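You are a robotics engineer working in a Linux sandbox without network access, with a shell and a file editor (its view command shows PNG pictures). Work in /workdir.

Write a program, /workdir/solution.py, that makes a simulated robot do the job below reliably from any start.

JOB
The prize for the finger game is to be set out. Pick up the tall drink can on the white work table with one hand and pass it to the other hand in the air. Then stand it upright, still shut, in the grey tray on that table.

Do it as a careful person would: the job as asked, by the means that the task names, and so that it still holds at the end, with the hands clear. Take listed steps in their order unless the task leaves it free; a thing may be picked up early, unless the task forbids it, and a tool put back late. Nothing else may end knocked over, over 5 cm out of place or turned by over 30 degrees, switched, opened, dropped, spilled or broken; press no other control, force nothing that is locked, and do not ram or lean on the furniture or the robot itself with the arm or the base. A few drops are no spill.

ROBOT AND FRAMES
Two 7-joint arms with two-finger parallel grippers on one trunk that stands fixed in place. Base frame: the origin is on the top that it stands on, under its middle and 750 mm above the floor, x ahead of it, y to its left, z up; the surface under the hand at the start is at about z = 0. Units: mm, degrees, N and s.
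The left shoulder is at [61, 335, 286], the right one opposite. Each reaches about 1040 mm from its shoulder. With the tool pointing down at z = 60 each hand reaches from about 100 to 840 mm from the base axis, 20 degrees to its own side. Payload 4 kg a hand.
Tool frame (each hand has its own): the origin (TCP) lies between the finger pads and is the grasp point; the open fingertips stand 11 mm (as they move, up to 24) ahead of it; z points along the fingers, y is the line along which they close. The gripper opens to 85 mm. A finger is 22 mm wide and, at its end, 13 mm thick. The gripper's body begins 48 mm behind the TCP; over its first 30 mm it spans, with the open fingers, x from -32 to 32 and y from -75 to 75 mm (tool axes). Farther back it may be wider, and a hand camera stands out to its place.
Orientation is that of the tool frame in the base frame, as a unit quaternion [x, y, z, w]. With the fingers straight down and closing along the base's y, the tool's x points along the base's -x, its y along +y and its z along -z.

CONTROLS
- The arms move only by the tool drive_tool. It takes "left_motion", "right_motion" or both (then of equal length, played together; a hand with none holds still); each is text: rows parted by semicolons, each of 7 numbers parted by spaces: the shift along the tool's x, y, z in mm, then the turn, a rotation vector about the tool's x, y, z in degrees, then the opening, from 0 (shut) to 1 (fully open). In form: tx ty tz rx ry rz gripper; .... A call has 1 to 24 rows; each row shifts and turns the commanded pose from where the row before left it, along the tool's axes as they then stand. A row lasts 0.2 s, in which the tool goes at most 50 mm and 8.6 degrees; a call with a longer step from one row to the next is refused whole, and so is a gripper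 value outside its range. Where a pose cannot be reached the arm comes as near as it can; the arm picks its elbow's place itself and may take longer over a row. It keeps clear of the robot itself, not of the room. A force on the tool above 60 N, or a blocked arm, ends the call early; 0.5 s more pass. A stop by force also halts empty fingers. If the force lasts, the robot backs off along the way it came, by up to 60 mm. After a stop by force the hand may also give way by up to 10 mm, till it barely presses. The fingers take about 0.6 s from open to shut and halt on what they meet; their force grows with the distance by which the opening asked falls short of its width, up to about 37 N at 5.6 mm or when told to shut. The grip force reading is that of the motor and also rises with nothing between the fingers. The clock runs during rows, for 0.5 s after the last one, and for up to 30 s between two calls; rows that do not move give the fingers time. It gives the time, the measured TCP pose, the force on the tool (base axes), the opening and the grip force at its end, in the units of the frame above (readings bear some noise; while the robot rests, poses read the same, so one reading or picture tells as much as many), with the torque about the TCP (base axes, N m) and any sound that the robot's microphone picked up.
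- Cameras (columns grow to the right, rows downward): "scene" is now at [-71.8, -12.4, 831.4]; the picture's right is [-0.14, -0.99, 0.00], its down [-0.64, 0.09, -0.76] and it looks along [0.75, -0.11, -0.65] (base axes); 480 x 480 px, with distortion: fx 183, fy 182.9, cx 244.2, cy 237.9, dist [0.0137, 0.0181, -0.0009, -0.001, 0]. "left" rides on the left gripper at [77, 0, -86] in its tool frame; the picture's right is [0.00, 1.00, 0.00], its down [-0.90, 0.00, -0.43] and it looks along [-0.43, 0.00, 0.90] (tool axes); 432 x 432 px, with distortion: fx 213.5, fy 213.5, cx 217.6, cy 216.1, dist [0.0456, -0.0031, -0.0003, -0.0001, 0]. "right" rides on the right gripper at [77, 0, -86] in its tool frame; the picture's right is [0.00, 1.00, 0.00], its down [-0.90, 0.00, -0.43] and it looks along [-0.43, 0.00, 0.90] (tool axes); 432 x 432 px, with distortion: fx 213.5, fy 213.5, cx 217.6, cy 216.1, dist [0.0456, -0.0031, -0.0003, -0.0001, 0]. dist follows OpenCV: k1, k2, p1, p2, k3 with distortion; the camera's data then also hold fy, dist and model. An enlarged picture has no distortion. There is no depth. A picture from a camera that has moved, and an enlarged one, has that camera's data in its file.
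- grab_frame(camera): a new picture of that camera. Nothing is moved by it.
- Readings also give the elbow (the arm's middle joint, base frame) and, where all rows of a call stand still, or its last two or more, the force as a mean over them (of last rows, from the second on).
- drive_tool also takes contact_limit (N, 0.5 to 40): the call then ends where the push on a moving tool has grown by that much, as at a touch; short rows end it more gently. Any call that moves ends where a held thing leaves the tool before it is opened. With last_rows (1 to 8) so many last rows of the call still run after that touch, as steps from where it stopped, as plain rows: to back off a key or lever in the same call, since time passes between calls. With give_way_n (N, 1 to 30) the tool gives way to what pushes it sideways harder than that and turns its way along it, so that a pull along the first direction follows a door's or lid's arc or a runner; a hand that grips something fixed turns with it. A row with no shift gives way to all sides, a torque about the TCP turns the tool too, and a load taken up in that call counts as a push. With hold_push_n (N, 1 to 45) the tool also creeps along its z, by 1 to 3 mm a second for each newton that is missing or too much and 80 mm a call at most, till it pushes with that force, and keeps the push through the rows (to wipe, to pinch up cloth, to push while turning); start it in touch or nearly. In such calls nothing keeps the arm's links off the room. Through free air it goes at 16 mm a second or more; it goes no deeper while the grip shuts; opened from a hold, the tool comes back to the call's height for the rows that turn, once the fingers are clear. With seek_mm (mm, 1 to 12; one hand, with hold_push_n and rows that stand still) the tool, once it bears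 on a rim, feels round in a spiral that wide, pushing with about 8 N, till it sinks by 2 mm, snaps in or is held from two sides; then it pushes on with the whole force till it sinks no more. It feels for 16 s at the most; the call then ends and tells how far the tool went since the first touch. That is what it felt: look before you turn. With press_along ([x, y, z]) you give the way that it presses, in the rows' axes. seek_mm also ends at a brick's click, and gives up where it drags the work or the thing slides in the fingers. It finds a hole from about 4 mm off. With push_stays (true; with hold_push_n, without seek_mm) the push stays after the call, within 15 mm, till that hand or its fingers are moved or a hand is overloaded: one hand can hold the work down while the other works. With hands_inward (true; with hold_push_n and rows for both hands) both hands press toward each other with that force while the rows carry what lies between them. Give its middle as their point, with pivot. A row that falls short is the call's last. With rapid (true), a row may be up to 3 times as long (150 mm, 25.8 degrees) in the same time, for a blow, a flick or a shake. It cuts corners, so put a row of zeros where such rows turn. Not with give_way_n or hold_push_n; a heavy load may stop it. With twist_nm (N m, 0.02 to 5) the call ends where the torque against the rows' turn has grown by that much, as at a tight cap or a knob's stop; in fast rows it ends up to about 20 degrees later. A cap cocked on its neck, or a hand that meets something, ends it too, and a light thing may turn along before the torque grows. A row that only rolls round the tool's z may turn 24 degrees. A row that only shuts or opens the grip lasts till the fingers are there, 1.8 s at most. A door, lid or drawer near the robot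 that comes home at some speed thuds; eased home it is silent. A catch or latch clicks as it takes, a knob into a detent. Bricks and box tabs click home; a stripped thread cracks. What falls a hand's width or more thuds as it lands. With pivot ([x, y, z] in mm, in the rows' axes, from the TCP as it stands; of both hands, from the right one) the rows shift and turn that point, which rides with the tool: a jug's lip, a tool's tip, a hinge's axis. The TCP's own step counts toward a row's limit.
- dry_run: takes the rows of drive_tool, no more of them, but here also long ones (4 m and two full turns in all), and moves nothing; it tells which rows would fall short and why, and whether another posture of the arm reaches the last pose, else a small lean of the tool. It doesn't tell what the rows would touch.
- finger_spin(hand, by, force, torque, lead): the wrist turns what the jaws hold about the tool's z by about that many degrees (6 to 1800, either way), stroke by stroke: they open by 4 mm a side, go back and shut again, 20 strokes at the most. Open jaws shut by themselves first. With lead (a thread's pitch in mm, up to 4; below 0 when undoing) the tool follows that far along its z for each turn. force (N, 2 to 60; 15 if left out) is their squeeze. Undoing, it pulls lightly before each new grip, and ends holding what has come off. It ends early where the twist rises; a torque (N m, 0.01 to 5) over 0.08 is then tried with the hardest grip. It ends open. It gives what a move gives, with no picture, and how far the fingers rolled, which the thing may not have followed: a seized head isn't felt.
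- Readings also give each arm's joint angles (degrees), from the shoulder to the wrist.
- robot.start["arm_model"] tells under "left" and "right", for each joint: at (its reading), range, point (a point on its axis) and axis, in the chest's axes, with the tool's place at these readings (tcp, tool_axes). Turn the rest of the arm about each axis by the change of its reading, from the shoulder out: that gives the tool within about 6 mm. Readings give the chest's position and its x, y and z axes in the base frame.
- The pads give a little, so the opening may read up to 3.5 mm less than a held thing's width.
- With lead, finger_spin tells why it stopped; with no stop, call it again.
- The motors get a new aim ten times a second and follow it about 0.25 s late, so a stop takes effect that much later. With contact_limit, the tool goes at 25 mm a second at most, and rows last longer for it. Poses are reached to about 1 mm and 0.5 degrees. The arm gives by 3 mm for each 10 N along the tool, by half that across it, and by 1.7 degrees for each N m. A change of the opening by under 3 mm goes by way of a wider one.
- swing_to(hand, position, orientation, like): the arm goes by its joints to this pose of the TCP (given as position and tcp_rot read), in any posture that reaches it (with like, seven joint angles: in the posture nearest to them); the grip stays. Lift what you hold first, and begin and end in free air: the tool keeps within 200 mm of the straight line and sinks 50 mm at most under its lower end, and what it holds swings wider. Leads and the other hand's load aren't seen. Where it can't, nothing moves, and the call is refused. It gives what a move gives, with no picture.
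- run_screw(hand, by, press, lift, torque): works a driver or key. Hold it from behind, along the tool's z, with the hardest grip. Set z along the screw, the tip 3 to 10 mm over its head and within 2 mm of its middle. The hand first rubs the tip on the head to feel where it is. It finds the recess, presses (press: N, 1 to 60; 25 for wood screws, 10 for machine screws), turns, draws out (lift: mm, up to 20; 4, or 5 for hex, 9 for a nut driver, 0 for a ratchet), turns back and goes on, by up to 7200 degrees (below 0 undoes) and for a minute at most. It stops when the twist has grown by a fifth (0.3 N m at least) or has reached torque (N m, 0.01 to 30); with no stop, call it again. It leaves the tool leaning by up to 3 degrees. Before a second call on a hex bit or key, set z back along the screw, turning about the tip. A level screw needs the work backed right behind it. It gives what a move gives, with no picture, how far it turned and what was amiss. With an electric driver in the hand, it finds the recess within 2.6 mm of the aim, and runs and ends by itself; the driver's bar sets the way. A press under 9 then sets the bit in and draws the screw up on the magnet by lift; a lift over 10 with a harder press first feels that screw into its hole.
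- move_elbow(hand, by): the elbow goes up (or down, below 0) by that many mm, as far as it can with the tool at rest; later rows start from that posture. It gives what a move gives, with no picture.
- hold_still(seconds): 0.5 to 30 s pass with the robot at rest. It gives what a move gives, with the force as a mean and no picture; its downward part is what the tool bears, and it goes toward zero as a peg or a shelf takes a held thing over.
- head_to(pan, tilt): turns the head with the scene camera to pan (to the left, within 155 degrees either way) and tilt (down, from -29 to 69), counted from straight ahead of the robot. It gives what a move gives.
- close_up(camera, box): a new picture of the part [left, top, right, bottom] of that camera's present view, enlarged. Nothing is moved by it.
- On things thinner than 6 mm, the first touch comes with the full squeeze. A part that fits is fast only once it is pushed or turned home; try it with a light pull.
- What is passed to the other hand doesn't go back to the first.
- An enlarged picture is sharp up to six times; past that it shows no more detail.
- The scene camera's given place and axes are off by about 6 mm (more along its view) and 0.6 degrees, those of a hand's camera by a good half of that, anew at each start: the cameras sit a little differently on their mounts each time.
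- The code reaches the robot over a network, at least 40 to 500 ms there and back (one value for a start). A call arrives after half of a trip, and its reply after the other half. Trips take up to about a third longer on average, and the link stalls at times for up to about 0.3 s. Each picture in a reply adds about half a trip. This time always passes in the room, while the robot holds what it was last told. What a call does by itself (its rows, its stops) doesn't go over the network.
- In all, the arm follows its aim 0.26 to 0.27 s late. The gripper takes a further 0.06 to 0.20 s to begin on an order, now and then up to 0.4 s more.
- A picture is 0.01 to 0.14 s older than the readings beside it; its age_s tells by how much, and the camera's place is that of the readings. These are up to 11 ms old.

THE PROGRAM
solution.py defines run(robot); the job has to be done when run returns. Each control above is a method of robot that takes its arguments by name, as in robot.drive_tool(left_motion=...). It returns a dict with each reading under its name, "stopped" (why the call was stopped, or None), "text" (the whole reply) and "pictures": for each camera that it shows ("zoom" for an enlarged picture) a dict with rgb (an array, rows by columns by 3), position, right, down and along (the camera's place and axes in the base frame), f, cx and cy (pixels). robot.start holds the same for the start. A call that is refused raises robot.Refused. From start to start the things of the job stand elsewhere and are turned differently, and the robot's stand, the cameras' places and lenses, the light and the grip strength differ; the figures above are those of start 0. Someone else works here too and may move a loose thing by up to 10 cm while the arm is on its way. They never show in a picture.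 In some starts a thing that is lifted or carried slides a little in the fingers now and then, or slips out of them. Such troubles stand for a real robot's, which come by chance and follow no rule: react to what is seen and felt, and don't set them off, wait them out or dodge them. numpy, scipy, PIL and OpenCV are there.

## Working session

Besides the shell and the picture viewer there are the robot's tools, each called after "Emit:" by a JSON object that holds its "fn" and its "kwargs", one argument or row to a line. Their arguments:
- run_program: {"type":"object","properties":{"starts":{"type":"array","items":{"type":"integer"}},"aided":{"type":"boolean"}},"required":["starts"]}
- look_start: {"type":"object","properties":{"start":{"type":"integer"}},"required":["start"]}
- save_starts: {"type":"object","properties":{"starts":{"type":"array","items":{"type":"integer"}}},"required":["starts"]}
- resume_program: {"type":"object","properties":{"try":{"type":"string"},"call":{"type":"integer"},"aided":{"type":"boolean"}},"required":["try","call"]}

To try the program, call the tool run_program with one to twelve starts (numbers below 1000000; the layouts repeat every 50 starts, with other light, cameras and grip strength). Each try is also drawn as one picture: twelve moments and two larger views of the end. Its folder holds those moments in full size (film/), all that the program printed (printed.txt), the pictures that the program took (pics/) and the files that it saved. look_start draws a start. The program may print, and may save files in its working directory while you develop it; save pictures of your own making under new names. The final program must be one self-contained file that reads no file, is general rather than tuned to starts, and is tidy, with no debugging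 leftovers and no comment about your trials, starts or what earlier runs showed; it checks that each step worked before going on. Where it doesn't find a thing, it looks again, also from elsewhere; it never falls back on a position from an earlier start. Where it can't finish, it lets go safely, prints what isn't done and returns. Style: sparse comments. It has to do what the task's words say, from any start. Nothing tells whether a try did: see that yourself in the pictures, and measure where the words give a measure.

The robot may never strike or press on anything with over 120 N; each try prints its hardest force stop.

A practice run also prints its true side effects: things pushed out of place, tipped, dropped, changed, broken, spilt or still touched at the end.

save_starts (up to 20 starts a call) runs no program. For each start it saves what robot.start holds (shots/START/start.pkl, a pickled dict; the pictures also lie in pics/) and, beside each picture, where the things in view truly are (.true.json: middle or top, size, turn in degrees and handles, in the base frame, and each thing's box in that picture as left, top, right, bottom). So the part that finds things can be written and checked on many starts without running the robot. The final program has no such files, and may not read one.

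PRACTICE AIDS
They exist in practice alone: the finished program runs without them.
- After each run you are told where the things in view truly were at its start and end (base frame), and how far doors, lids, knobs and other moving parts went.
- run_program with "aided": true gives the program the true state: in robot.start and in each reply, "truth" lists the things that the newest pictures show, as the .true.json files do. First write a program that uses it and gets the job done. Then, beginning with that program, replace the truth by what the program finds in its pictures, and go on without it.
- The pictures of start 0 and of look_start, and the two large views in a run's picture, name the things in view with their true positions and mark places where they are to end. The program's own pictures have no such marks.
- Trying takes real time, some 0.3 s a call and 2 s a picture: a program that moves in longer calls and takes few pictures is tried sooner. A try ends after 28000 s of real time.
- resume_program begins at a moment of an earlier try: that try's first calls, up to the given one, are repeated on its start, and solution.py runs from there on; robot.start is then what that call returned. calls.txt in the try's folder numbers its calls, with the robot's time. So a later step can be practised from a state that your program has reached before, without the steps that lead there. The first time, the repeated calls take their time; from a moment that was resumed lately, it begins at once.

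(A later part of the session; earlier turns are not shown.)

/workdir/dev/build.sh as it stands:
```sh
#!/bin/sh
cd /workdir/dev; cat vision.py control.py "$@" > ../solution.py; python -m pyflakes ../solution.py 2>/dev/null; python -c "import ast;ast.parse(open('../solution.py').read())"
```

```bash
cd /workdir/dev && ./build.sh && wc -l ../solution.py && cat ../solution.py | sed -n 1,420p
```

```text
900 ../solution.py
"""Pick up the drink can, pass it from the right hand to the left, and stand it in the grey tray."""
from collections import namedtuple
from itertools import product

import cv2
import numpy as np
from scipy.optimize import least_squares
from scipy.spatial.transform import Rotation

UP = np.array([0.0, 0.0, 1.0])

# The can (mm); heights count from its foot.
CAN_RADIUS, CAN_HEIGHT, RIM_RADIUS = 33.0, 168.0, 28.0
BAND_TOP, SHOULDER, RIM = 57.0, 150.0, 166.5
PALE_EDGE = 2.5
# The tray (mm), outside.
TRAY_SIZE, TRAY_HEIGHT, TRAY_FLOOR = np.array([252.0, 162.0]), 28.0, 4.0
# The plan view of the work table: its corners and the size of a cell (mm).
PLAN_LOW, PLAN_HIGH, CELL = np.array([180.0, -520.0]), np.array([1060.0, 560.0]), 4.0

# The grip: openings (mm), a force that holds well, and the most that both hands together may squeeze (N).
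OPEN, SQUEEZES, FIRM, BEARABLE = 85.0, (61.3, 58.0, 54.7, 51.4), 21.0, 70.0
# The pass: where, the hands' headings, and how far apart they hold the can.
PASS_PLACE, GIVE_HEADING, TAKE_HEADING, HAND_GAP = np.array([620.0, -110.0]), 80.0, -70.0, 44.0
# Heights of the can's foot at the pass and over the tray's rim, and of a hand that clears the standing can.
PASS_HEIGHT, CROSSING_HEIGHT, HOVER_HEIGHT = 63.0, 77.0, 250.0
# The arm (mm): from the TCP back to the wrist, the wrist's reach, and the elbow's least height.
HAND_LENGTH, WRIST_REACH, ELBOW_HEIGHT = 310.0, 715.0, 380.0
ATTEMPTS = 16


def unit(v):
    return v / max(np.linalg.norm(v), 1e-9)


def across(axis):
    """Two unit vectors square to the axis and to each other."""
    a = unit(np.cross(axis, [1.0, 0, 0] if abs(axis[0]) < 0.8 else [0, 1.0, 0]))
    return a, np.cross(axis, a)


def level(degrees):
    return np.array([np.cos(np.radians(degrees)), np.sin(np.radians(degrees)), 0.0])


def bearing(v):
    return np.degrees(np.arctan2(v[1], v[0]))


class Can(namedtuple("Can", "middle axis")):
    def at(self, height):
        return self.middle + np.multiply.outer(np.asarray(height) - CAN_HEIGHT / 2, self.axis)

    def height_of(self, point):
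        return (point - self.middle) @ self.axis + CAN_HEIGHT / 2

    def balls(self):
        return [(point, CAN_RADIUS + 13) for point in self.at([15, 50, 85, 120, 155])]

    @property
    def tilt(self):
        return np.degrees(np.arccos(np.clip(self.axis[2], -1, 1)))

    @property
    def lowest(self):
        ends = self.at([0, CAN_HEIGHT])[:, 2]
        return ends.min() - RIM_RADIUS * np.sin(np.radians(self.tilt))


class Tray(namedtuple("Tray", "middle yaw")):
    def depth_of(self, xy):
        """How far points lie inside the rim; below 0 outside."""
        offset = np.asarray(xy)[..., :2] - self.middle
        local = np.stack([offset @ level(self.yaw)[:2], offset @ level(self.yaw + 90)[:2]], -1)
        beyond = np.abs(local) - TRAY_SIZE / 2
        return -np.linalg.norm(np.maximum(beyond, 0), axis=-1) - np.minimum(beyond.max(-1), 0)


class View:
    """A picture, its camera, and the balls (centre, radius) that may hide the table in it."""

    def __init__(self, picture, error, balls=()):
        self.error, self.balls = error, list(balls)
        self.eye = np.asarray(picture["position"], float)
        self.axes = np.array([picture["right"], picture["down"], picture["along"]], float)
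        self.focus = np.array([picture["f"], picture.get("fy", picture["f"])], float)
        self.centre = np.array([picture["cx"], picture["cy"]], float)
        dist = picture.get("dist")
        self.dist = np.zeros(5) if dist is None else np.asarray(dist, float)
        self.colour = self.balance(picture["rgb"])
        self.shape = self.colour.shape[:2]
        r, g, b = cv2.split(cv2.GaussianBlur(self.colour, (0, 0), 0.9))
        purple = np.minimum(r - g, 1.3 * (b - g)) / (g + 0.12)
        faint = cv2.morphologyEx(np.uint8((purple > 0.07) & (g < 0.55)), cv2.MORPH_OPEN, np.ones((3, 3)))
        count, self.labels = cv2.connectedComponents(faint)
        self.areas = np.bincount(self.labels.ravel(), minlength=count)
        strong = np.bincount(self.labels[(purple > 0.14) & (g < 0.3)], minlength=count)
        self.areas[strong < 0.15 * self.areas] = 0
        self.areas[0] = 0
        self.purple = self.areas[self.labels] > 0

    @staticmethod
    def balance(rgb):
        """Scale the colours so that the table is about (1, 1, 1)."""
        image = np.float32(rgb)
        pixels = image[::3, ::3].reshape(-1, 3)
        high, low = pixels.max(1), pixels.min(1)
        white = np.percentile(pixels.mean(1), 95)
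        plain = pixels[(high < 250) & (high > 0.6 * white) & (low > 0.68 * high)]
        cast = np.median(plain / plain.mean(1, keepdims=True), 0) if len(plain) > 50 else np.ones(3)
        return image / np.float32(cast * max(white, 1.0))

    def depth(self, points):
        return (points - self.eye) @ self.axes[2]

    def project(self, points):
        local = (points - self.eye) @ self.axes.T
        flat = np.clip(local[..., :2] / np.maximum(local[..., 2:], 1.0), -2.5, 2.5)
        r2 = (flat ** 2).sum(-1, keepdims=True)
        return flat * (1 + self.dist[0] * r2 + self.dist[1] * r2 ** 2) * self.focus + self.centre

    def sees(self, points):
        pixels = self.project(points)
        inside = (pixels > 1).all(-1) & (pixels < np.array(self.shape[::-1]) - 2).all(-1)
        return inside & (self.depth(points) > 10)

    def on_plane(self, pixel, z):
        seen = flat = (pixel - self.centre) / self.focus
        for _ in range(6):
            flat = seen / (1 + self.dist[0] * (flat @ flat) + self.dist[1] * (flat @ flat) ** 2)
        ray = np.append(flat, 1.0) @ self.axes
        return self.eye + ray * (z - self.eye[2]) / min(ray[2], -1e-3)

    def sample(self, image, points):
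        pixels = np.float32(self.project(points))
        return cv2.remap(np.float32(image), pixels[..., 0], pixels[..., 1], cv2.INTER_LINEAR)

    def overlap(self, can):
        """How well the can's purple part would match the purple in the picture, from 0 to 1."""
        if not self.sees(can.at([60, 105, 150])).any():
            return None
        a, b = across(can.axis)
        turns = np.linspace(0, 2 * np.pi, 20, endpoint=False)[:, None]
        ring = np.cos(turns) * a + np.sin(turns) * b
        drawn = np.zeros(self.shape, np.uint8)

        def paint(rings, value):
            points = np.vstack([can.at(height) + radius * ring for height, radius in rings])
            cv2.fillConvexPoly(drawn, cv2.convexHull(np.int32(self.project(points) * 8)), value, shift=3)

        paint([(BAND_TOP, CAN_RADIUS - PALE_EDGE), (SHOULDER, CAN_RADIUS - 1), (RIM, RIM_RADIUS)], 1)
        if can.height_of(self.eye) > RIM:
            paint([(RIM, RIM_RADIUS), (CAN_HEIGHT, RIM_RADIUS)], 0)
        elif can.height_of(self.eye) < BAND_TOP:
            paint([(0, CAN_RADIUS), (BAND_TOP, CAN_RADIUS)], 0)
        covered = self.labels[drawn > 0]
        common = np.count_nonzero(self.areas[covered])
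        return common / max(len(covered) + self.areas[np.unique(covered)].sum() - common, 1)

    def plan(self, z, can):
        """The picture as seen from above on a level plane, and the cells that neither robot nor can hide."""
        points = np.dstack([plan_cells(), np.full(plan_cells().shape[:2], z)])
        shown = self.sees(points)
        rays = points - self.eye
        lengths = np.linalg.norm(rays, axis=-1)
        for centre, radius in self.balls + can.balls():
            offset = centre - self.eye
            along = np.clip(rays @ offset / lengths, 0, lengths)
            shown &= offset @ offset - along ** 2 > radius ** 2
        return self.sample(cv2.GaussianBlur(self.colour, (0, 0), 1.0), points), shown


def plan_cells():
    x, y = (np.arange(low, high, CELL) for low, high in zip(PLAN_LOW, PLAN_HIGH))
    return np.dstack(np.meshgrid(x, y, indexing="ij"))


def match(views, can):
    scores = [score for score in (view.overlap(can) for view in views) if score is not None]
    return np.mean(scores) if scores else 0.0


def outline(can, eye):
    """Points on the edge of the can's purple part as seen from eye.

    Gives the points, their tangents, the outward ways, and how far off each may be (mm)."""
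    rise = can.height_of(eye)
    toward = eye - can.at(rise)
    distance = max(np.linalg.norm(toward), CAN_RADIUS + 1)
    front = unit(toward)
    side = np.cross(can.axis, front)
    taper = (CAN_RADIUS - RIM_RADIUS + 1) / (RIM - SHOULDER)
    rows = []

    def radial(angle):
        return np.cos(angle) * front + np.sin(angle) * side

    for sign in (1, -1):
        out = radial(sign * np.arccos(CAN_RADIUS / distance))
        for height in np.linspace(BAND_TOP + 10, SHOULDER - 4, 14):
            # Seen at a glancing angle the wall mirrors the table and loses its colour.
            if abs(rise - height) < 1.3 * distance:
                rows.append((can.at(height) + (CAN_RADIUS - PALE_EDGE) * out, can.axis, out, 1.0))
        for height in np.linspace(SHOULDER + 2, RIM - 4, 4):
            radius = CAN_RADIUS - taper * (height - SHOULDER)
            cosine = (radius - (rise - height) * taper) / distance
            if abs(cosine) < 0.7:
                out = radial(sign * np.arccos(cosine))
                rows.append((can.at(height) + radius * out, can.axis - taper * out, out, 1.0))
    for angle in np.radians(np.linspace(-60, 60, 13)):
        out, tangent = radial(angle), radial(angle + np.pi / 2)
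        if rise > SHOULDER - distance:
            rows.append((can.at(RIM) + RIM_RADIUS * out, tangent, can.axis - taper * out, 1.0))
        if abs(angle) < 0.8 and abs(rise - BAND_TOP) < 1.3 * distance:
            rows.append((can.at(BAND_TOP) + CAN_RADIUS * out, tangent, -can.axis, 20.0))
    return [np.array(column) for column in zip(*rows)] if rows else None


def find_edges(view, can, reach):
    """Pair the outline with the outermost purple within reach (mm) of it in the picture."""
    model = outline(can, view.eye)
    if model is None:
        return None
    points, tangents, outward, spread = model
    pixels = view.project(points)
    normals = (view.project(points + tangents) - pixels)[:, ::-1] * [1, -1]
    normals /= np.maximum(np.linalg.norm(normals, axis=1, keepdims=True), 1e-9)
    normals *= np.sign(((view.project(points + outward) - pixels) * normals).sum(1))[:, None]
    scale = view.focus[0] / np.maximum(view.depth(points), 10)
    spans = np.maximum(np.maximum(reach, 0.8 * spread) * scale, 3.0)
    probes = pixels[:, None] + (np.linspace(-1, 1, 81) * spans[:, None])[..., None] * normals[:, None]
    hits = cv2.remap(np.float32(view.purple), *np.float32(probes).transpose(2, 0, 1), cv2.INTER_LINEAR) > 0.5
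    last = 80 - np.argmax(hits[:, ::-1], axis=1)
    edges = probes[np.arange(len(last)), last]
    framed = (edges > 2).all(1) & (edges < np.array(view.shape[::-1]) - 3).all(1)
    good = hits.any(1) & (last < 80) & framed & view.sees(points)
    return points[good], normals[good], edges[good], scale[good], spread[good]


def fit_can(views, guess, prior):
    """Fit the can to the views' edges, with prior(can) as further residuals.

    Each camera may be a little off, and blur may swell the purple. Gives the can and the
    largest share of the outline that one view confirms."""
    a, b = across(guess.axis)
    state = np.zeros(5 + 4 * len(views))

    def can_of(x):
        return Can(guess.middle + x[:3], unit(guess.axis + 0.01 * (x[3] * a + x[4] * b)))

    def misses(x, pairs):
        now = can_of(x)
        turn = np.cross(before.axis, now.axis)
        for (points, normals, edges, scale, spread), view, own in zip(pairs, views, x[5:].reshape(-1, 4)):
            moved = points + now.middle - before.middle + np.cross(turn, points - before.middle)
            moved += own[:3] - shifts[views.index(view)]
            off = ((view.project(moved) - edges) * normals).sum(1) + own[3] * (spread < 2)
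            yield off / np.hypot(spread * scale * 0.5, 1.0)

    def residuals(x, pairs, soft):
        edge = np.concatenate(list(misses(x, pairs)))
        edge = soft * np.sign(edge) * np.sqrt(np.log1p((edge / soft) ** 2))
        cameras = x[5:].reshape(-1, 4) / [[view.error] * 3 + [1.2] for view in views]
        return np.concatenate([0.6 * edge, cameras.ravel(), prior(can_of(x))])

    nothing = (np.zeros((0, 3)), np.zeros((0, 2)), np.zeros((0, 2)), np.zeros(0), np.zeros(0))
    for reach, soft in ((28, 8.0), (20, 5.0), (12, 3.0), (7, 2.0), (5, 1.5)):
        before, shifts = can_of(state), state[5:].reshape(-1, 4)[:, :3].copy()
        pairs = [find_edges(view, Can(before.middle + shift, before.axis), reach) or nothing
                 for view, shift in zip(views, shifts)]
        state = least_squares(residuals, state, args=(pairs, soft), max_nfev=12).x
    shares = [np.count_nonzero((np.abs(off) < 2) & (pair[4] < 2)) / 45
              for off, pair in zip(misses(state, pairs), pairs)]
    return can_of(state), max(shares)


def standing(can):
    return np.append(can.axis[:2] / 0.002, (can.middle[2] - CAN_HEIGHT / 2 - 1) / 1.0)


def lying(can):
    return [can.axis[2] / 0.01, (can.middle[2] - CAN_RADIUS - 1) / 1.5]


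def fallen(can):
    """Lying, or propped on the tray's rim."""
    return [can.axis[2] / 0.1, (can.lowest - CAN_RADIUS + RIM_RADIUS - 1) / 1.5]


def find_can(views):
    """The can at rest on the table, standing or fallen, or None."""
    guesses = {standing: [], fallen: []}
    for view in views:
        for label in np.argsort(-view.areas)[:3]:
            if view.areas[label] < 20:
                continue
            pixel = np.argwhere(view.labels == label).mean(0)[::-1]
            for z in (95, 110, 125):
                guesses[standing].append(Can(view.on_plane(pixel, z) * [1, 1, 0] + UP * CAN_HEIGHT / 2, UP))
            for yaw in range(0, 360, 20):
                guesses[fallen].append(Can(view.on_plane(pixel, 40) - 6 * UP - 20 * level(yaw), level(yaw)))
    best, best_score = None, 0.35
    for prior, handicap in ((standing, 0.0), (fallen, 0.08)):
        near = [can for can in guesses[prior] if ((can.middle[:2] > PLAN_LOW) & (can.middle[:2] < PLAN_HIGH)).all()]
        if not near or best_score > 0.72:
            continue
        can, share = fit_can(views, max(near, key=lambda can: match(views, can)), prior)
        flipped = Can(can.middle + BAND_TOP * can.axis, -can.axis)
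        if prior is fallen and band_warmth(views, flipped) > band_warmth(views, can):
            can, share = fit_can(views, flipped, prior)
        score = (match(views, can) + min(share, 1)) / 2 - handicap
        if share > 0.35 and score > best_score:
            best, best_score = can, score
    return best


def band_warmth(views, can):
    """How much warmer than the table the colour is where this can would have its cream band."""
    angles = np.radians(np.linspace(-60, 60, 7))[:, None]
    total = 0.0
    for view in views:
        front = unit(view.eye - can.at(can.height_of(view.eye)))
        arc = CAN_RADIUS * (np.cos(angles) * front + np.sin(angles) * np.cross(can.axis, front))
        points = can.at(np.linspace(6, 40, 8))[:, None] + arc
        r, _, b = view.sample(view.colour, points).reshape(-1, 3).T
        if view.sees(points).all():
            total += np.median((b > 0.3) * (r - b) / (r + b + 0.01))
    return total


def find_held_can(views, tcp, tool, last):
    """The can between the pads of the hand at (tcp, tool), given where it was last, or None."""
    closing = tool[:, 1]
    grip = last.height_of(tcp)

    def prior(can):
        offset = can.at(can.height_of(tcp)) - tcp
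        return [offset @ closing / 1.0, can.axis @ closing / 0.025, offset @ np.cross(closing, can.axis) / 7,
                (can.height_of(tcp) - grip) / 40, np.cross(can.axis, last.axis) @ closing / 0.25]

    guesses = []
    for swing in (0, -8, 8, -16, 16, -24, 24):
        turn = Rotation.from_rotvec(np.radians(swing) * closing)
        for slide in (0, 12, 24, 36, 50, 65, 80):
            axis = turn.apply(last.axis)
            can = Can(tcp + turn.apply(last.middle - tcp) - slide * axis, axis)
            guesses.append((match(views, can) - 0.001 * abs(swing) - 0.0003 * slide, can))
    can, share = fit_can(views, max(guesses, key=lambda guess: guess[0])[1], prior)
    return can if share > 0.25 else None


def tray_signs(views, can):
    """For each cell: how grey it is (-1 to 1), how much of a thin dark wall (0 to 1), and whether it is seen."""
    grey = wall = votes = 0
    for view in views:
        colour, shown = view.plan(TRAY_HEIGHT / 2, can)
        r, g, b = cv2.split(cv2.GaussianBlur(colour, (0, 0), 0.8))
        light = (r + g + b) / 3
        cool = (b - r) / (light + 0.05)
        neutral = (cool > -0.12) & (cool < 0.22) & (np.abs(2 * g - r - b) < 0.1 * light + 0.01) & (light > 0.15)
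        counts = shown & (neutral | (light > 0.8) | (cool < -0.12))
        # The scale is grey too, but of a warmer shade and without walls.
        shade = np.clip((0.77 - light) / 0.08, -1, np.clip(0.85 + 8 * cool, 0.2, 1))
        dip = cv2.morphologyEx(light, cv2.MORPH_BLACKHAT, cv2.getStructuringElement(cv2.MORPH_ELLIPSE, (15, 15)))
        grey = grey + counts * np.where(neutral, shade, -1)
        wall = wall + (shown & neutral & (light < 0.62)) * np.clip((dip - 0.03) / 0.1, 0, 1)
        votes = votes + counts
    return np.float32(grey / np.maximum(votes, 1)), np.float32(wall / np.maximum(votes, 1)), votes > 0


def find_tray(views, can, last):
    """The tray, by its grey, its walls and its size, or None. Once seen, it is sought near its last place."""
    cells = plan_cells()
    grey, wall, seen = tray_signs(views, can)
    allowed = np.linalg.norm(cells - last.middle, axis=-1) < 190 if last else np.ones(seen.shape, bool)
    half = np.arange(-172, 173, CELL)
    window = np.dstack(np.meshgrid(half, half, indexing="ij"))

    def best_place(yaw):
        depth = np.float32(Tray(np.zeros(2), yaw).depth_of(window))
        scores = sum(cv2.filter2D(sign, -1, kernel, borderType=cv2.BORDER_CONSTANT)[allowed] for sign, kernel in
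                     ((grey, np.clip(depth / 20 + 1, 0, 1)), (wall, 5 * np.exp(-(depth / 14) ** 2))))
        return scores.max(), Tray(cells[allowed][scores.argmax()], yaw)

    rough = max((best_place(yaw) for yaw in range(0, 180, 6)), key=lambda fit: fit[0])[1]
    tray = max((best_place(rough.yaw + turn) for turn in range(-4, 5)), key=lambda fit: fit[0])[1]
    depth = tray.depth_of(cells)
    floor, rim = (depth > 6) & seen, (np.abs(depth) < 8) & seen
    if floor.sum() < 0.4 * np.count_nonzero(depth > 6) or rim.sum() < 0.4 * np.count_nonzero(np.abs(depth) < 8):
        return None
    return tray if grey[floor].mean() > 0.55 and wall[rim].mean() > 0.4 else None


def free_spot(views, tray, can):
    """A place near the middle of both arms' reach with bare table all round it."""
    cells = plan_cells()
    bare = np.linalg.norm(cells - can.middle[:2], axis=-1) < (70 if can.tilt < 45 else 120)
    for view in views:
        colour, shown = view.plan(0.0, can)
        bare |= shown & (colour.min(-1) > 0.65) & (np.ptp(colour, axis=-1) < 0.15)
    room = cv2.distanceTransform(np.uint8(np.pad(bare, 1)), cv2.DIST_L2, 5)[1:-1, 1:-1] * CELL
    detour = np.linalg.norm(cells - PASS_PLACE, axis=-1)
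    score = np.minimum(room, 100) + np.minimum(-tray.depth_of(cells), 100) - 0.5 * detour
    return cells[detour < 160][np.argmax(score[detour < 160])]


class Mishap(Exception):
    """A step went wrong; the job goes on from what the cameras show."""


class DeadEnd(Exception):
    """The job cannot be finished."""


def tool_frame(toward, pitch, axis=UP):
    """Tool axes that face along toward, dipped by pitch to the can's foot, the camera by its top."""
    cos, sin = np.cos(np.radians(pitch)), np.sin(np.radians(pitch))
    x, z = sin * toward + cos * axis, cos * toward - sin * axis
    return np.column_stack([x, np.cross(z, x), z])
```

```bash
sed -n 420,900p /workdir/solution.py
```

```text
def turn_between(tool, other):
    return np.degrees(Rotation.from_matrix(tool.T @ other).as_rotvec())


class Rig:
    """The robot's controls and its latest readings."""

    def __init__(self, robot):
        self.robot, self.readings, self.hands = robot, dict(robot.start), []
        self.head = View(robot.start["pictures"]["scene"], 8.0)

    def call(self, control, **arguments):
        try:
            reply = getattr(self.robot, control)(**arguments)
        except self.robot.Refused as refusal:
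            raise Mishap(f"{control} was refused: {refusal}") from None
        self.readings.update(reply)
        return reply

    def turn_head(self, pan):
        self.call("head_to", pan=pan, tilt=48)
        self.head = View(self.call("grab_frame", camera="scene")["pictures"]["scene"], 8.0)

    def balls(self, camera):
        return [ball for hand in self.hands for ball in hand.balls(own=hand.name == camera)]

    def hand_view(self, camera):
        return View(self.call("grab_frame", camera=camera)["pictures"][camera], 2.5, self.balls(camera))

    def views(self, around=(640, 0, 40), radius=600):
        """Both hand cameras, and the head camera enlarged around a point."""
        around = np.asarray(around, float)
        half = min(radius * self.head.focus[0] / self.head.depth(around), min(self.head.shape) / 2)
        middle = np.clip(self.head.project(around), half, np.array(self.head.shape[::-1]) - half)
        box = [int(edge) for edge in (*(middle - half), *(middle + half))]
        zoom = self.call("close_up", camera="scene", box=box)["pictures"]["zoom"]
        return [View(zoom, 8.0, self.balls("scene")), self.hand_view("left"), self.hand_view("right")]


class Hand:
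    """One arm: its moves, its grip, and how the can sits in it (load, in the tool's axes)."""

    def __init__(self, rig, name, grip_height, pitch, lookout, posture):
        self.rig, self.name, self.side = rig, name, 1 if name == "left" else -1
        self.grip_height, self.pitch, self.lookout, self.posture = grip_height, pitch, lookout, posture
        self.shoulder = np.array([61.0, 335.0 * self.side, 286.0])
        self.asked, self.load = OPEN, None
        rig.hands.append(self)

    def reading(self, key):
        return self.rig.readings[f"{self.name}_{key}"]

    @property
    def tcp(self):
        return np.array(self.reading("position"), float)

    @property
    def tool(self):
        return Rotation.from_quat(self.reading("tcp_rot")).as_matrix()

    @property
    def heading(self):
        return bearing(np.cross(UP, self.tool[:, 1]))

    @property
    def grip_force(self):
        return self.reading("gripper_force")

    @property
    def gripping(self):
        return self.asked < OPEN and self.grip_force > 3 and self.reading("opening") > self.asked + 0.7

    @property
    def can(self):
        return Can(self.tcp + self.tool @ self.load.middle, self.tool @ self.load.axis)

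    def note_load(self, can):
        self.load = Can((can.middle - self.tcp) @ self.tool, can.axis @ self.tool)

    def balls(self, own):
        """Balls that cover the fingers and, for other cameras than its own, the hand and forearm."""
        tcp, tool = self.tcp, self.tool
        parts = [([0, side * y, z], radius) for side in (1, -1)
                 for y, z, radius in ((48, 2, 24), (56, -22, 27), (60, -50, 34), (20, -62, 42))]
        if not own:
            parts += [([0, 0, -back], 58) for back in range(80, 311, 33)] + [([70, 0, -100], 55)]
        balls = [(tcp + tool @ place, radius) for place, radius in parts]
        if not own:
            balls += [(point, 62) for point in np.linspace(tcp - HAND_LENGTH * tool[:, 2], self.reading("elbow"), 9)]
        return balls

    def heading_for(self, place):
        """A heading that is easy on the arm: turned inward the more, the nearer the place."""
        way = place[:2] - self.shoulder[:2]
        return bearing(way) - self.side * np.clip((1000 - np.linalg.norm(way)) / 15, 5, 35)

    def pose_for(self, foot, heading):
        """The pose in which the held can is upright with its foot at this point."""
        pitch = np.degrees(np.arctan2(-self.load.axis[2], self.load.axis[0]))
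        tool = tool_frame(level(heading), np.clip(pitch, 3, 55))
        return foot - tool @ self.load.at(0), tool

    def tool_over(self, can, pitch, lean):
        """Tool axes for a lying can; lean brings the wrist nearer to the shoulder."""
        down = unit(can.axis[2] * can.axis - UP)
        outward = np.cross(down, can.axis)
        outward *= np.sign(outward @ (can.middle - self.shoulder))
        return tool_frame(unit(down + lean * outward), pitch, can.axis)

    def spans(self, tcp, tool):
        return np.linalg.norm(tcp - HAND_LENGTH * tool[:, 2] - self.shoulder) < WRIST_REACH

    def rows_to(self, tcp, tool, count):
        start = self.tool
        shift, turn = (tcp - self.tcp) / count, turn_between(start, tool) / count
        return [(*(shift @ start @ Rotation.from_rotvec(np.radians(row * turn)).as_matrix()), *turn)
                for row in range(count)]

    def motion(self, rows):
        text = "; ".join(" ".join(f"{value:.3f}" for value in (*row, self.asked / OPEN)) for row in rows)
        return {self.name + "_motion": text}

    def drive(self, rows, **options):
        return self.rig.call("drive_tool", **self.motion(rows), **options)["stopped"]

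    def move(self, tcp, tool=None, step=30.0, touch=None):
        """Go in a straight line. With touch (N), stop at a contact and tell whether there was one."""
        tool = self.tool if tool is None else tool
        options = {} if touch is None else {"contact_limit": touch}
        count = 1 + int(max(np.linalg.norm(tcp - self.tcp) / step, np.linalg.norm(turn_between(self.tool, tool)) / 5))
        for left_over in range(count, 0, -24):
            stopped = self.drive(self.rows_to(tcp, tool, left_over)[:24], **options)
            if self.load is not None and not self.gripping:
                raise Mishap(f"the can slipped out of the {self.name} hand")
            if stopped and touch is not None:
                return True
            if stopped:
                raise Mishap(f"the {self.name} hand was stopped: {stopped}")
            if touch is None and self.reading("elbow")[2] < ELBOW_HEIGHT:
                self.rig.call("move_elbow", hand=self.name, by=ELBOW_HEIGHT + 100 - self.reading("elbow")[2])
        self.check_arrival(tcp, tool)
        return False

    def reach(self, point, tool, distance):
        """Go to this distance short of a point, feeling the way when near; False if something is in the way."""
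        aim = point - distance * tool[:, 2]
        if distance > 30:
            return not self.move(aim, tool, step=22)
        if self.move(aim, tool, step=6, touch=4):
            if np.linalg.norm(aim - self.tcp) > 9:
                return False
            self.move(self.tcp - 3 * tool[:, 2])
        return True

    def touch_down(self, floor):
        """Lower the can gently, to well below where it should meet the floor; tells whether it met anything."""
        return self.move(self.tcp - (self.can.lowest - floor + 30) * UP, step=3, touch=4)

    def swing(self, tcp, tool):
        """Go by the joints, if possible into the usual posture; False if there is no way."""
        for options in 3 * [{"like": self.posture}] + 2 * [{}]:
            try:
                self.rig.call("swing_to", hand=self.name, position=tcp.tolist(),
                              orientation=Rotation.from_matrix(tool).as_quat().tolist(), **options)
            except Mishap:
                continue
            self.check_arrival(tcp, tool)
            return True
        return False

    def travel(self, tcp, tool):
        """Go far through free air, straight if the arm can follow; False if there is no way."""
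        if not self.spans(tcp, tool):
            return False
        if "every row is in reach" not in self.rig.call("dry_run", **self.motion(self.rows_to(tcp, tool, 12)))["text"]:
            return self.swing(tcp, tool)
        self.move(tcp, tool)
        return True

    def check_arrival(self, tcp, tool):
        if np.linalg.norm(tcp - self.tcp) > 10 or np.linalg.norm(turn_between(self.tool, tool)) > 5:
            raise Mishap(f"the {self.name} hand fell short of its aim")

    def squeeze(self, force, **options):
        """Shut in steps till the grip has this force; grippers differ in strength."""
        for opening in SQUEEZES:
            if self.asked == OPEN or (opening < self.asked and self.grip_force < force):
                self.asked = opening
                self.drive([[0] * 6] * 4, **options)
        if not self.gripping or abs(self.reading("opening") - 2 * CAN_RADIUS) > 7:
            raise Mishap(f"the {self.name} hand has no hold of the can")

    def let_go(self):
        self.asked, self.load = OPEN, None
        for _ in range(3):
            self.drive([[0] * 6] * 4)
            if self.reading("opening") > OPEN - 4:
                return
        raise Mishap(f"the {self.name} hand did not open")

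    def back_off(self):
        """Draw the open fingers off the can, then rise above it."""
        if self.tcp[2] < HOVER_HEIGHT - 10:
            self.move(self.tcp - 60 * self.tool[:, 2], step=10)
            clear = self.tcp - 90 * self.tool[:, 2]
            self.move(np.append(clear[:2], max(clear[2], HOVER_HEIGHT)))

    def go_to_lookout(self, shift=(0, 0, 0)):
        """Take the pose from which the camera overlooks the table; shift is ahead, outward, up."""
        place, heading, pitch = self.lookout
        tcp, tool = np.add(place, np.multiply(shift, [1, self.side, 1.0])), tool_frame(level(heading), pitch)
        if np.linalg.norm(turn_between(self.tool, tool)) > 70:
            self.move(np.append((0.75 * self.tcp + 0.25 * tcp)[:2], max(self.tcp[2], 330)))
            if self.swing(tcp, tool):
                return
        self.move(tcp, tool)


class Job:
    """The steps of the job; each checks its own outcome and raises Mishap if it failed."""

    def __init__(self, robot):
        self.rig = Rig(robot)
        # The right hand holds the can near its top, which leaves its middle to the left.
        self.right = Hand(self.rig, "right", 129.0, 25.0, ([560, -270, 320], 35, 30), [-25, 35, -20, 130, 45, -50, 0])
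        self.left = Hand(self.rig, "left", 85.0, 12.0, ([500, 250, 300], -55, 20), [-25, 45, -10, 125, 70, -60, 10])
        self.hands = (self.right, self.left)
        self.passed = False
        self.tray = self.spot = None

    def do(self):
        for _ in range(ATTEMPTS):
            try:
                self.get_ready()
                if not self.passed:
                    self.pick_up(self.right)
                    self.hand_over()
                elif self.left.load is None:
                    self.pick_up(self.left)
                self.stand_in_tray()
                self.check_result()
                return
            except Mishap as mishap:
                print(f"Taking it up again: {mishap}.")
        raise DeadEnd("too many attempts failed")

    def get_ready(self):
        """From any state: only the left hand keeps the can, and only after the pass."""
        for hand in (self.left, self.right):
            keeps = hand.load is not None and hand.gripping and self.passed == (hand is self.left)
            if hand.asked < OPEN and not keeps:
                self.rig.call("hold_still", seconds=1.5)
                hand.let_go()
            if hand.load is None:
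                hand.back_off()
        if self.right.load is not None:
            self.carry(self.right, self.spot, PASS_HEIGHT, self.right.heading_for(self.spot))
            self.set_down(self.right)
        if self.left.load is None:
            for hand in (self.left, self.right) if self.passed else (self.right, self.left):
                hand.go_to_lookout()
        self.rig.turn_head(0)

    def search(self, finder, name, views):
        """Find a thing in the views, or else from other places; gives it and the views that show it."""
        lookouts = [((0, 0, 0), 0), ((-70, 70, 80), 0), ((130, 20, 40), -15), ((-130, 20, 60), 15)]
        while True:
            found = finder(views)
            if found is not None:
                return found, views
            if not lookouts:
                raise DeadEnd(f"the {name} is nowhere to be seen")
            shift, pan = lookouts.pop(0)
            for hand in self.hands:
                if hand.load is None:
                    hand.go_to_lookout(shift)
            self.rig.turn_head(pan)
            views = self.rig.views()

    def locate_tray(self, views, can):
        self.tray, views = self.search(lambda views: find_tray(views, can, self.tray), "tray", views)
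        return views

    def pick_up(self, hand):
        can, views = self.search(find_can, "can", self.rig.views())
        views = self.locate_tray(views, can)
        self.spot = free_spot(views, self.tray, can)
        other = self.left if hand is self.right else self.right
        if can.tilt > 45 or np.linalg.norm(other.tcp[:2] - can.middle[:2]) < 200:
            other.go_to_lookout((-70, 140, 80))
        if can.tilt > 45:
            self.pick_up_lying(hand, can)
            return
        tool = tool_frame(level(hand.heading_for(can.middle)), hand.pitch)
        above = can.at(hand.grip_height) - 110 * tool[:, 2]
        hand.move(np.append(above[:2], HOVER_HEIGHT), tool)
        self.close_in(hand, can, standing, hand.grip_height, tool, (110, 55, 2))

    def close_in(self, hand, can, prior, height, tool, distances):
        """Approach in stages with a look before each, and grasp."""
        can = self.follow(can, prior, 25)
        for distance in distances:
            if not hand.reach(can.at(height), tool, distance):
                raise Mishap(f"the {hand.name} hand met something on its way to the can")
            can = self.follow(can, prior, 11)
        hand.squeeze(FIRM)
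        hand.note_load(can)

    def follow(self, can, prior, tolerance):
        views = self.rig.views(can.middle, 330)
        seen, share = fit_can(views, can, prior)
        if share < 0.25 or match(views, seen) < 0.2 or np.linalg.norm(seen.middle - can.middle) > tolerance:
            raise Mishap("the can is not where it was")
        return seen

    def pick_up_lying(self, hand, can):
        """Take a fallen can by its middle from above and turn it upright in the air."""
        for pitch, lean in product((15, 28, 5, -25, -45), (0.0, 0.2, 0.38)):
            tool = hand.tool_over(can, pitch, lean)
            if hand.spans(can.middle, tool) and hand.travel(can.middle - 150 * tool[:, 2], tool):
                break
        else:
            raise DeadEnd("the fallen can is out of reach")
        ends = self.tray.depth_of(can.at([0, CAN_HEIGHT]))
        self.close_in(hand, can, fallen if ends.min() < 0 < ends.max() else lying, CAN_HEIGHT / 2, tool, (70, -2))
        hand.move(hand.tcp - 150 * tool[:, 2], step=15)
        if pitch < 0:
            self.lay_down(hand, pitch)
            raise Mishap("the can had to be laid down within easier reach")
        place = self.tray.middle if hand is self.left else self.spot
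        if not hand.travel(*hand.pose_for(np.append(place, 120), hand.heading_for(place))):
            self.lay_down(hand, pitch)
            raise Mishap("the can could not be turned upright from where it lay")
        if hand is self.right:
            raise Mishap("the can has to be stood down and taken by its top")

    def lay_down(self, hand, pitch):
        """Lay the can on the free spot, askew to the arm, where the hand takes it most easily."""
        for turn in (-60 * hand.side, 60 * hand.side):
            can = Can(np.append(self.spot, 160), level(bearing(self.spot - hand.shoulder[:2]) + turn))
            if hand.travel(can.middle, hand.tool_over(can, pitch, 0.2)):
                hand.touch_down(0.0)
                hand.let_go()
                return
        raise DeadEnd("the fallen can cannot be turned upright")

    def measure(self, hand):
        """See how the can sits in the fingers now."""
        for _ in range(2):
            views = self.rig.views(hand.can.middle, 330)
            if not hand.gripping:
                raise Mishap(f"the can slipped out of the {hand.name} hand")
            can = find_held_can(views, hand.tcp, hand.tool, hand.can)
            if can is not None:
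                hand.note_load(can)
                return views
        raise Mishap(f"the can is not to be seen in the {hand.name} hand")

    def carry(self, hand, place, height, heading):
        """Bring the can upright over a place in short legs, making up for any slide after each."""
        for _ in range(12):
            views = self.measure(hand)
            foot = hand.can.at(0)
            if hand.can.height_of(hand.tcp) > SHOULDER:
                self.locate_tray(views, hand.can)
                if abs(self.tray.depth_of(foot)) > CAN_RADIUS + 12:
                    self.set_down(hand)
                    raise Mishap(f"the can slid so far that the {hand.name} hand needs a new grip")
            way = place - foot[:2]
            low = hand.can.lowest < height - 10
            _, tool = hand.pose_for(foot, heading)
            if not low and np.linalg.norm(way) < 10 and np.linalg.norm(turn_between(hand.tool, tool)) < 4:
                return views
            if low:
                hand.move(*hand.pose_for(np.append(foot[:2], height), hand.heading), step=10)
                continue
            # The hand takes its heading last: turning far out would make the elbow sink.
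            aim = np.append(foot[:2] + way * 170 / max(np.linalg.norm(way), 170), height)
            hand.move(*hand.pose_for(aim, heading if np.linalg.norm(way) < 110 else hand.heading_for(aim)), step=20)
        raise Mishap(f"the can does not stay put in the {hand.name} hand")

    def hand_over(self):
        giver, taker = self.right, self.left
        for _ in range(4):
            self.carry(giver, self.spot, PASS_HEIGHT, GIVE_HEADING)
            if self.reach_under(taker, giver):
                break
            taker.back_off()
        else:
            raise Mishap("the can does not stay put in the right hand")
        # One more step of the fingers may raise their force two and a half times.
        taker.squeeze(min(FIRM, (BEARABLE - giver.grip_force) / 2.5), give_way_n=3)
        taker.note_load(giver.can)
        giver.let_go()
        taker.squeeze(FIRM)
        self.passed = True
        giver.back_off()

    def reach_under(self, taker, giver):
        """Put the open fingers round the can below the other hand; False if it slid meanwhile."""
        for distance in (120, 55, 2):
            can = giver.can
            toward = unit(level(TAKE_HEADING) - (level(TAKE_HEADING) @ can.axis) * can.axis)
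            tool = tool_frame(toward, taker.pitch, can.axis)
            height = min(can.height_of(giver.tcp) - HAND_GAP, taker.grip_height + 5)
            if not taker.reach(can.at(height), tool, distance):
                return False
            self.measure(giver)
            if giver.can.lowest < PASS_HEIGHT - 18 or np.linalg.norm(giver.can.at(height) - can.at(height)) > 10:
                return False
        return True

    def stand_in_tray(self):
        hand = self.left
        for _ in range(4):
            views = self.carry(hand, self.tray.middle, CROSSING_HEIGHT, hand.heading_for(self.tray.middle))
            self.locate_tray(views, hand.can)
            if np.linalg.norm(self.tray.middle - hand.can.at(0)[:2]) < 22:
                break
        else:
            raise Mishap("the tray does not stay put")
        self.locate_tray(self.lower(hand, TRAY_FLOOR), hand.can)
        if self.tray.depth_of(hand.can.at(0)) < CAN_RADIUS + 8:
            raise Mishap("the tray is no longer under the can")
        hand.let_go()
        hand.back_off()

    def lower(self, hand, floor):
        """Lower the can till it bears on the floor."""
        for _ in range(3):
            touched = hand.touch_down(floor)
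            views = self.measure(hand)
            if hand.can.tilt > 11:
                raise Mishap("the can leans too much to stand")
            if touched and hand.can.lowest < floor + 12:
                return views
        raise Mishap("the can does not come to bear where it should")

    def set_down(self, hand):
        """Stand the can straight below where it hangs."""
        foot = hand.can.at(0)
        if hand.can.tilt > 5:
            hand.move(*hand.pose_for(np.append(foot[:2], max(foot[2], 15)), hand.heading), step=10)
        self.lower(hand, TRAY_FLOOR if self.tray.depth_of(foot) > 0 else 0.0)
        hand.let_go()
        hand.back_off()

    def check_result(self):
        self.rig.call("hold_still", seconds=1.0)
        can, views = self.search(find_can, "can", self.rig.views(np.append(self.tray.middle, 40), 330))
        self.locate_tray(views, can)
        if can.tilt > 10 or self.tray.depth_of(can.middle) < CAN_RADIUS - 5:
            raise Mishap("the can does not stand in the tray")

    def give_up(self):
        """Set down what is held where it is, and clear the hands."""
        for hand in self.hands:
            try:
                if hand.load is not None and hand.gripping:
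                    hand.touch_down(0.0)
            except Mishap as mishap:
                print(f"While setting the can down: {mishap}.")
            try:
                hand.let_go()
                hand.back_off()
            except Mishap as mishap:
                print(f"While clearing the hands: {mishap}.")


def run(robot):
    job = Job(robot)
    try:
        job.do()
    except DeadEnd as reason:
        job.give_up()
        undone = "stood in the tray" if job.passed else "passed from hand to hand or stood in the tray"
        print(f"Not done: the can was not {undone}, as {reason}.")
    else:
        print("The can was passed from the right hand to the left and stands in the tray.")
```

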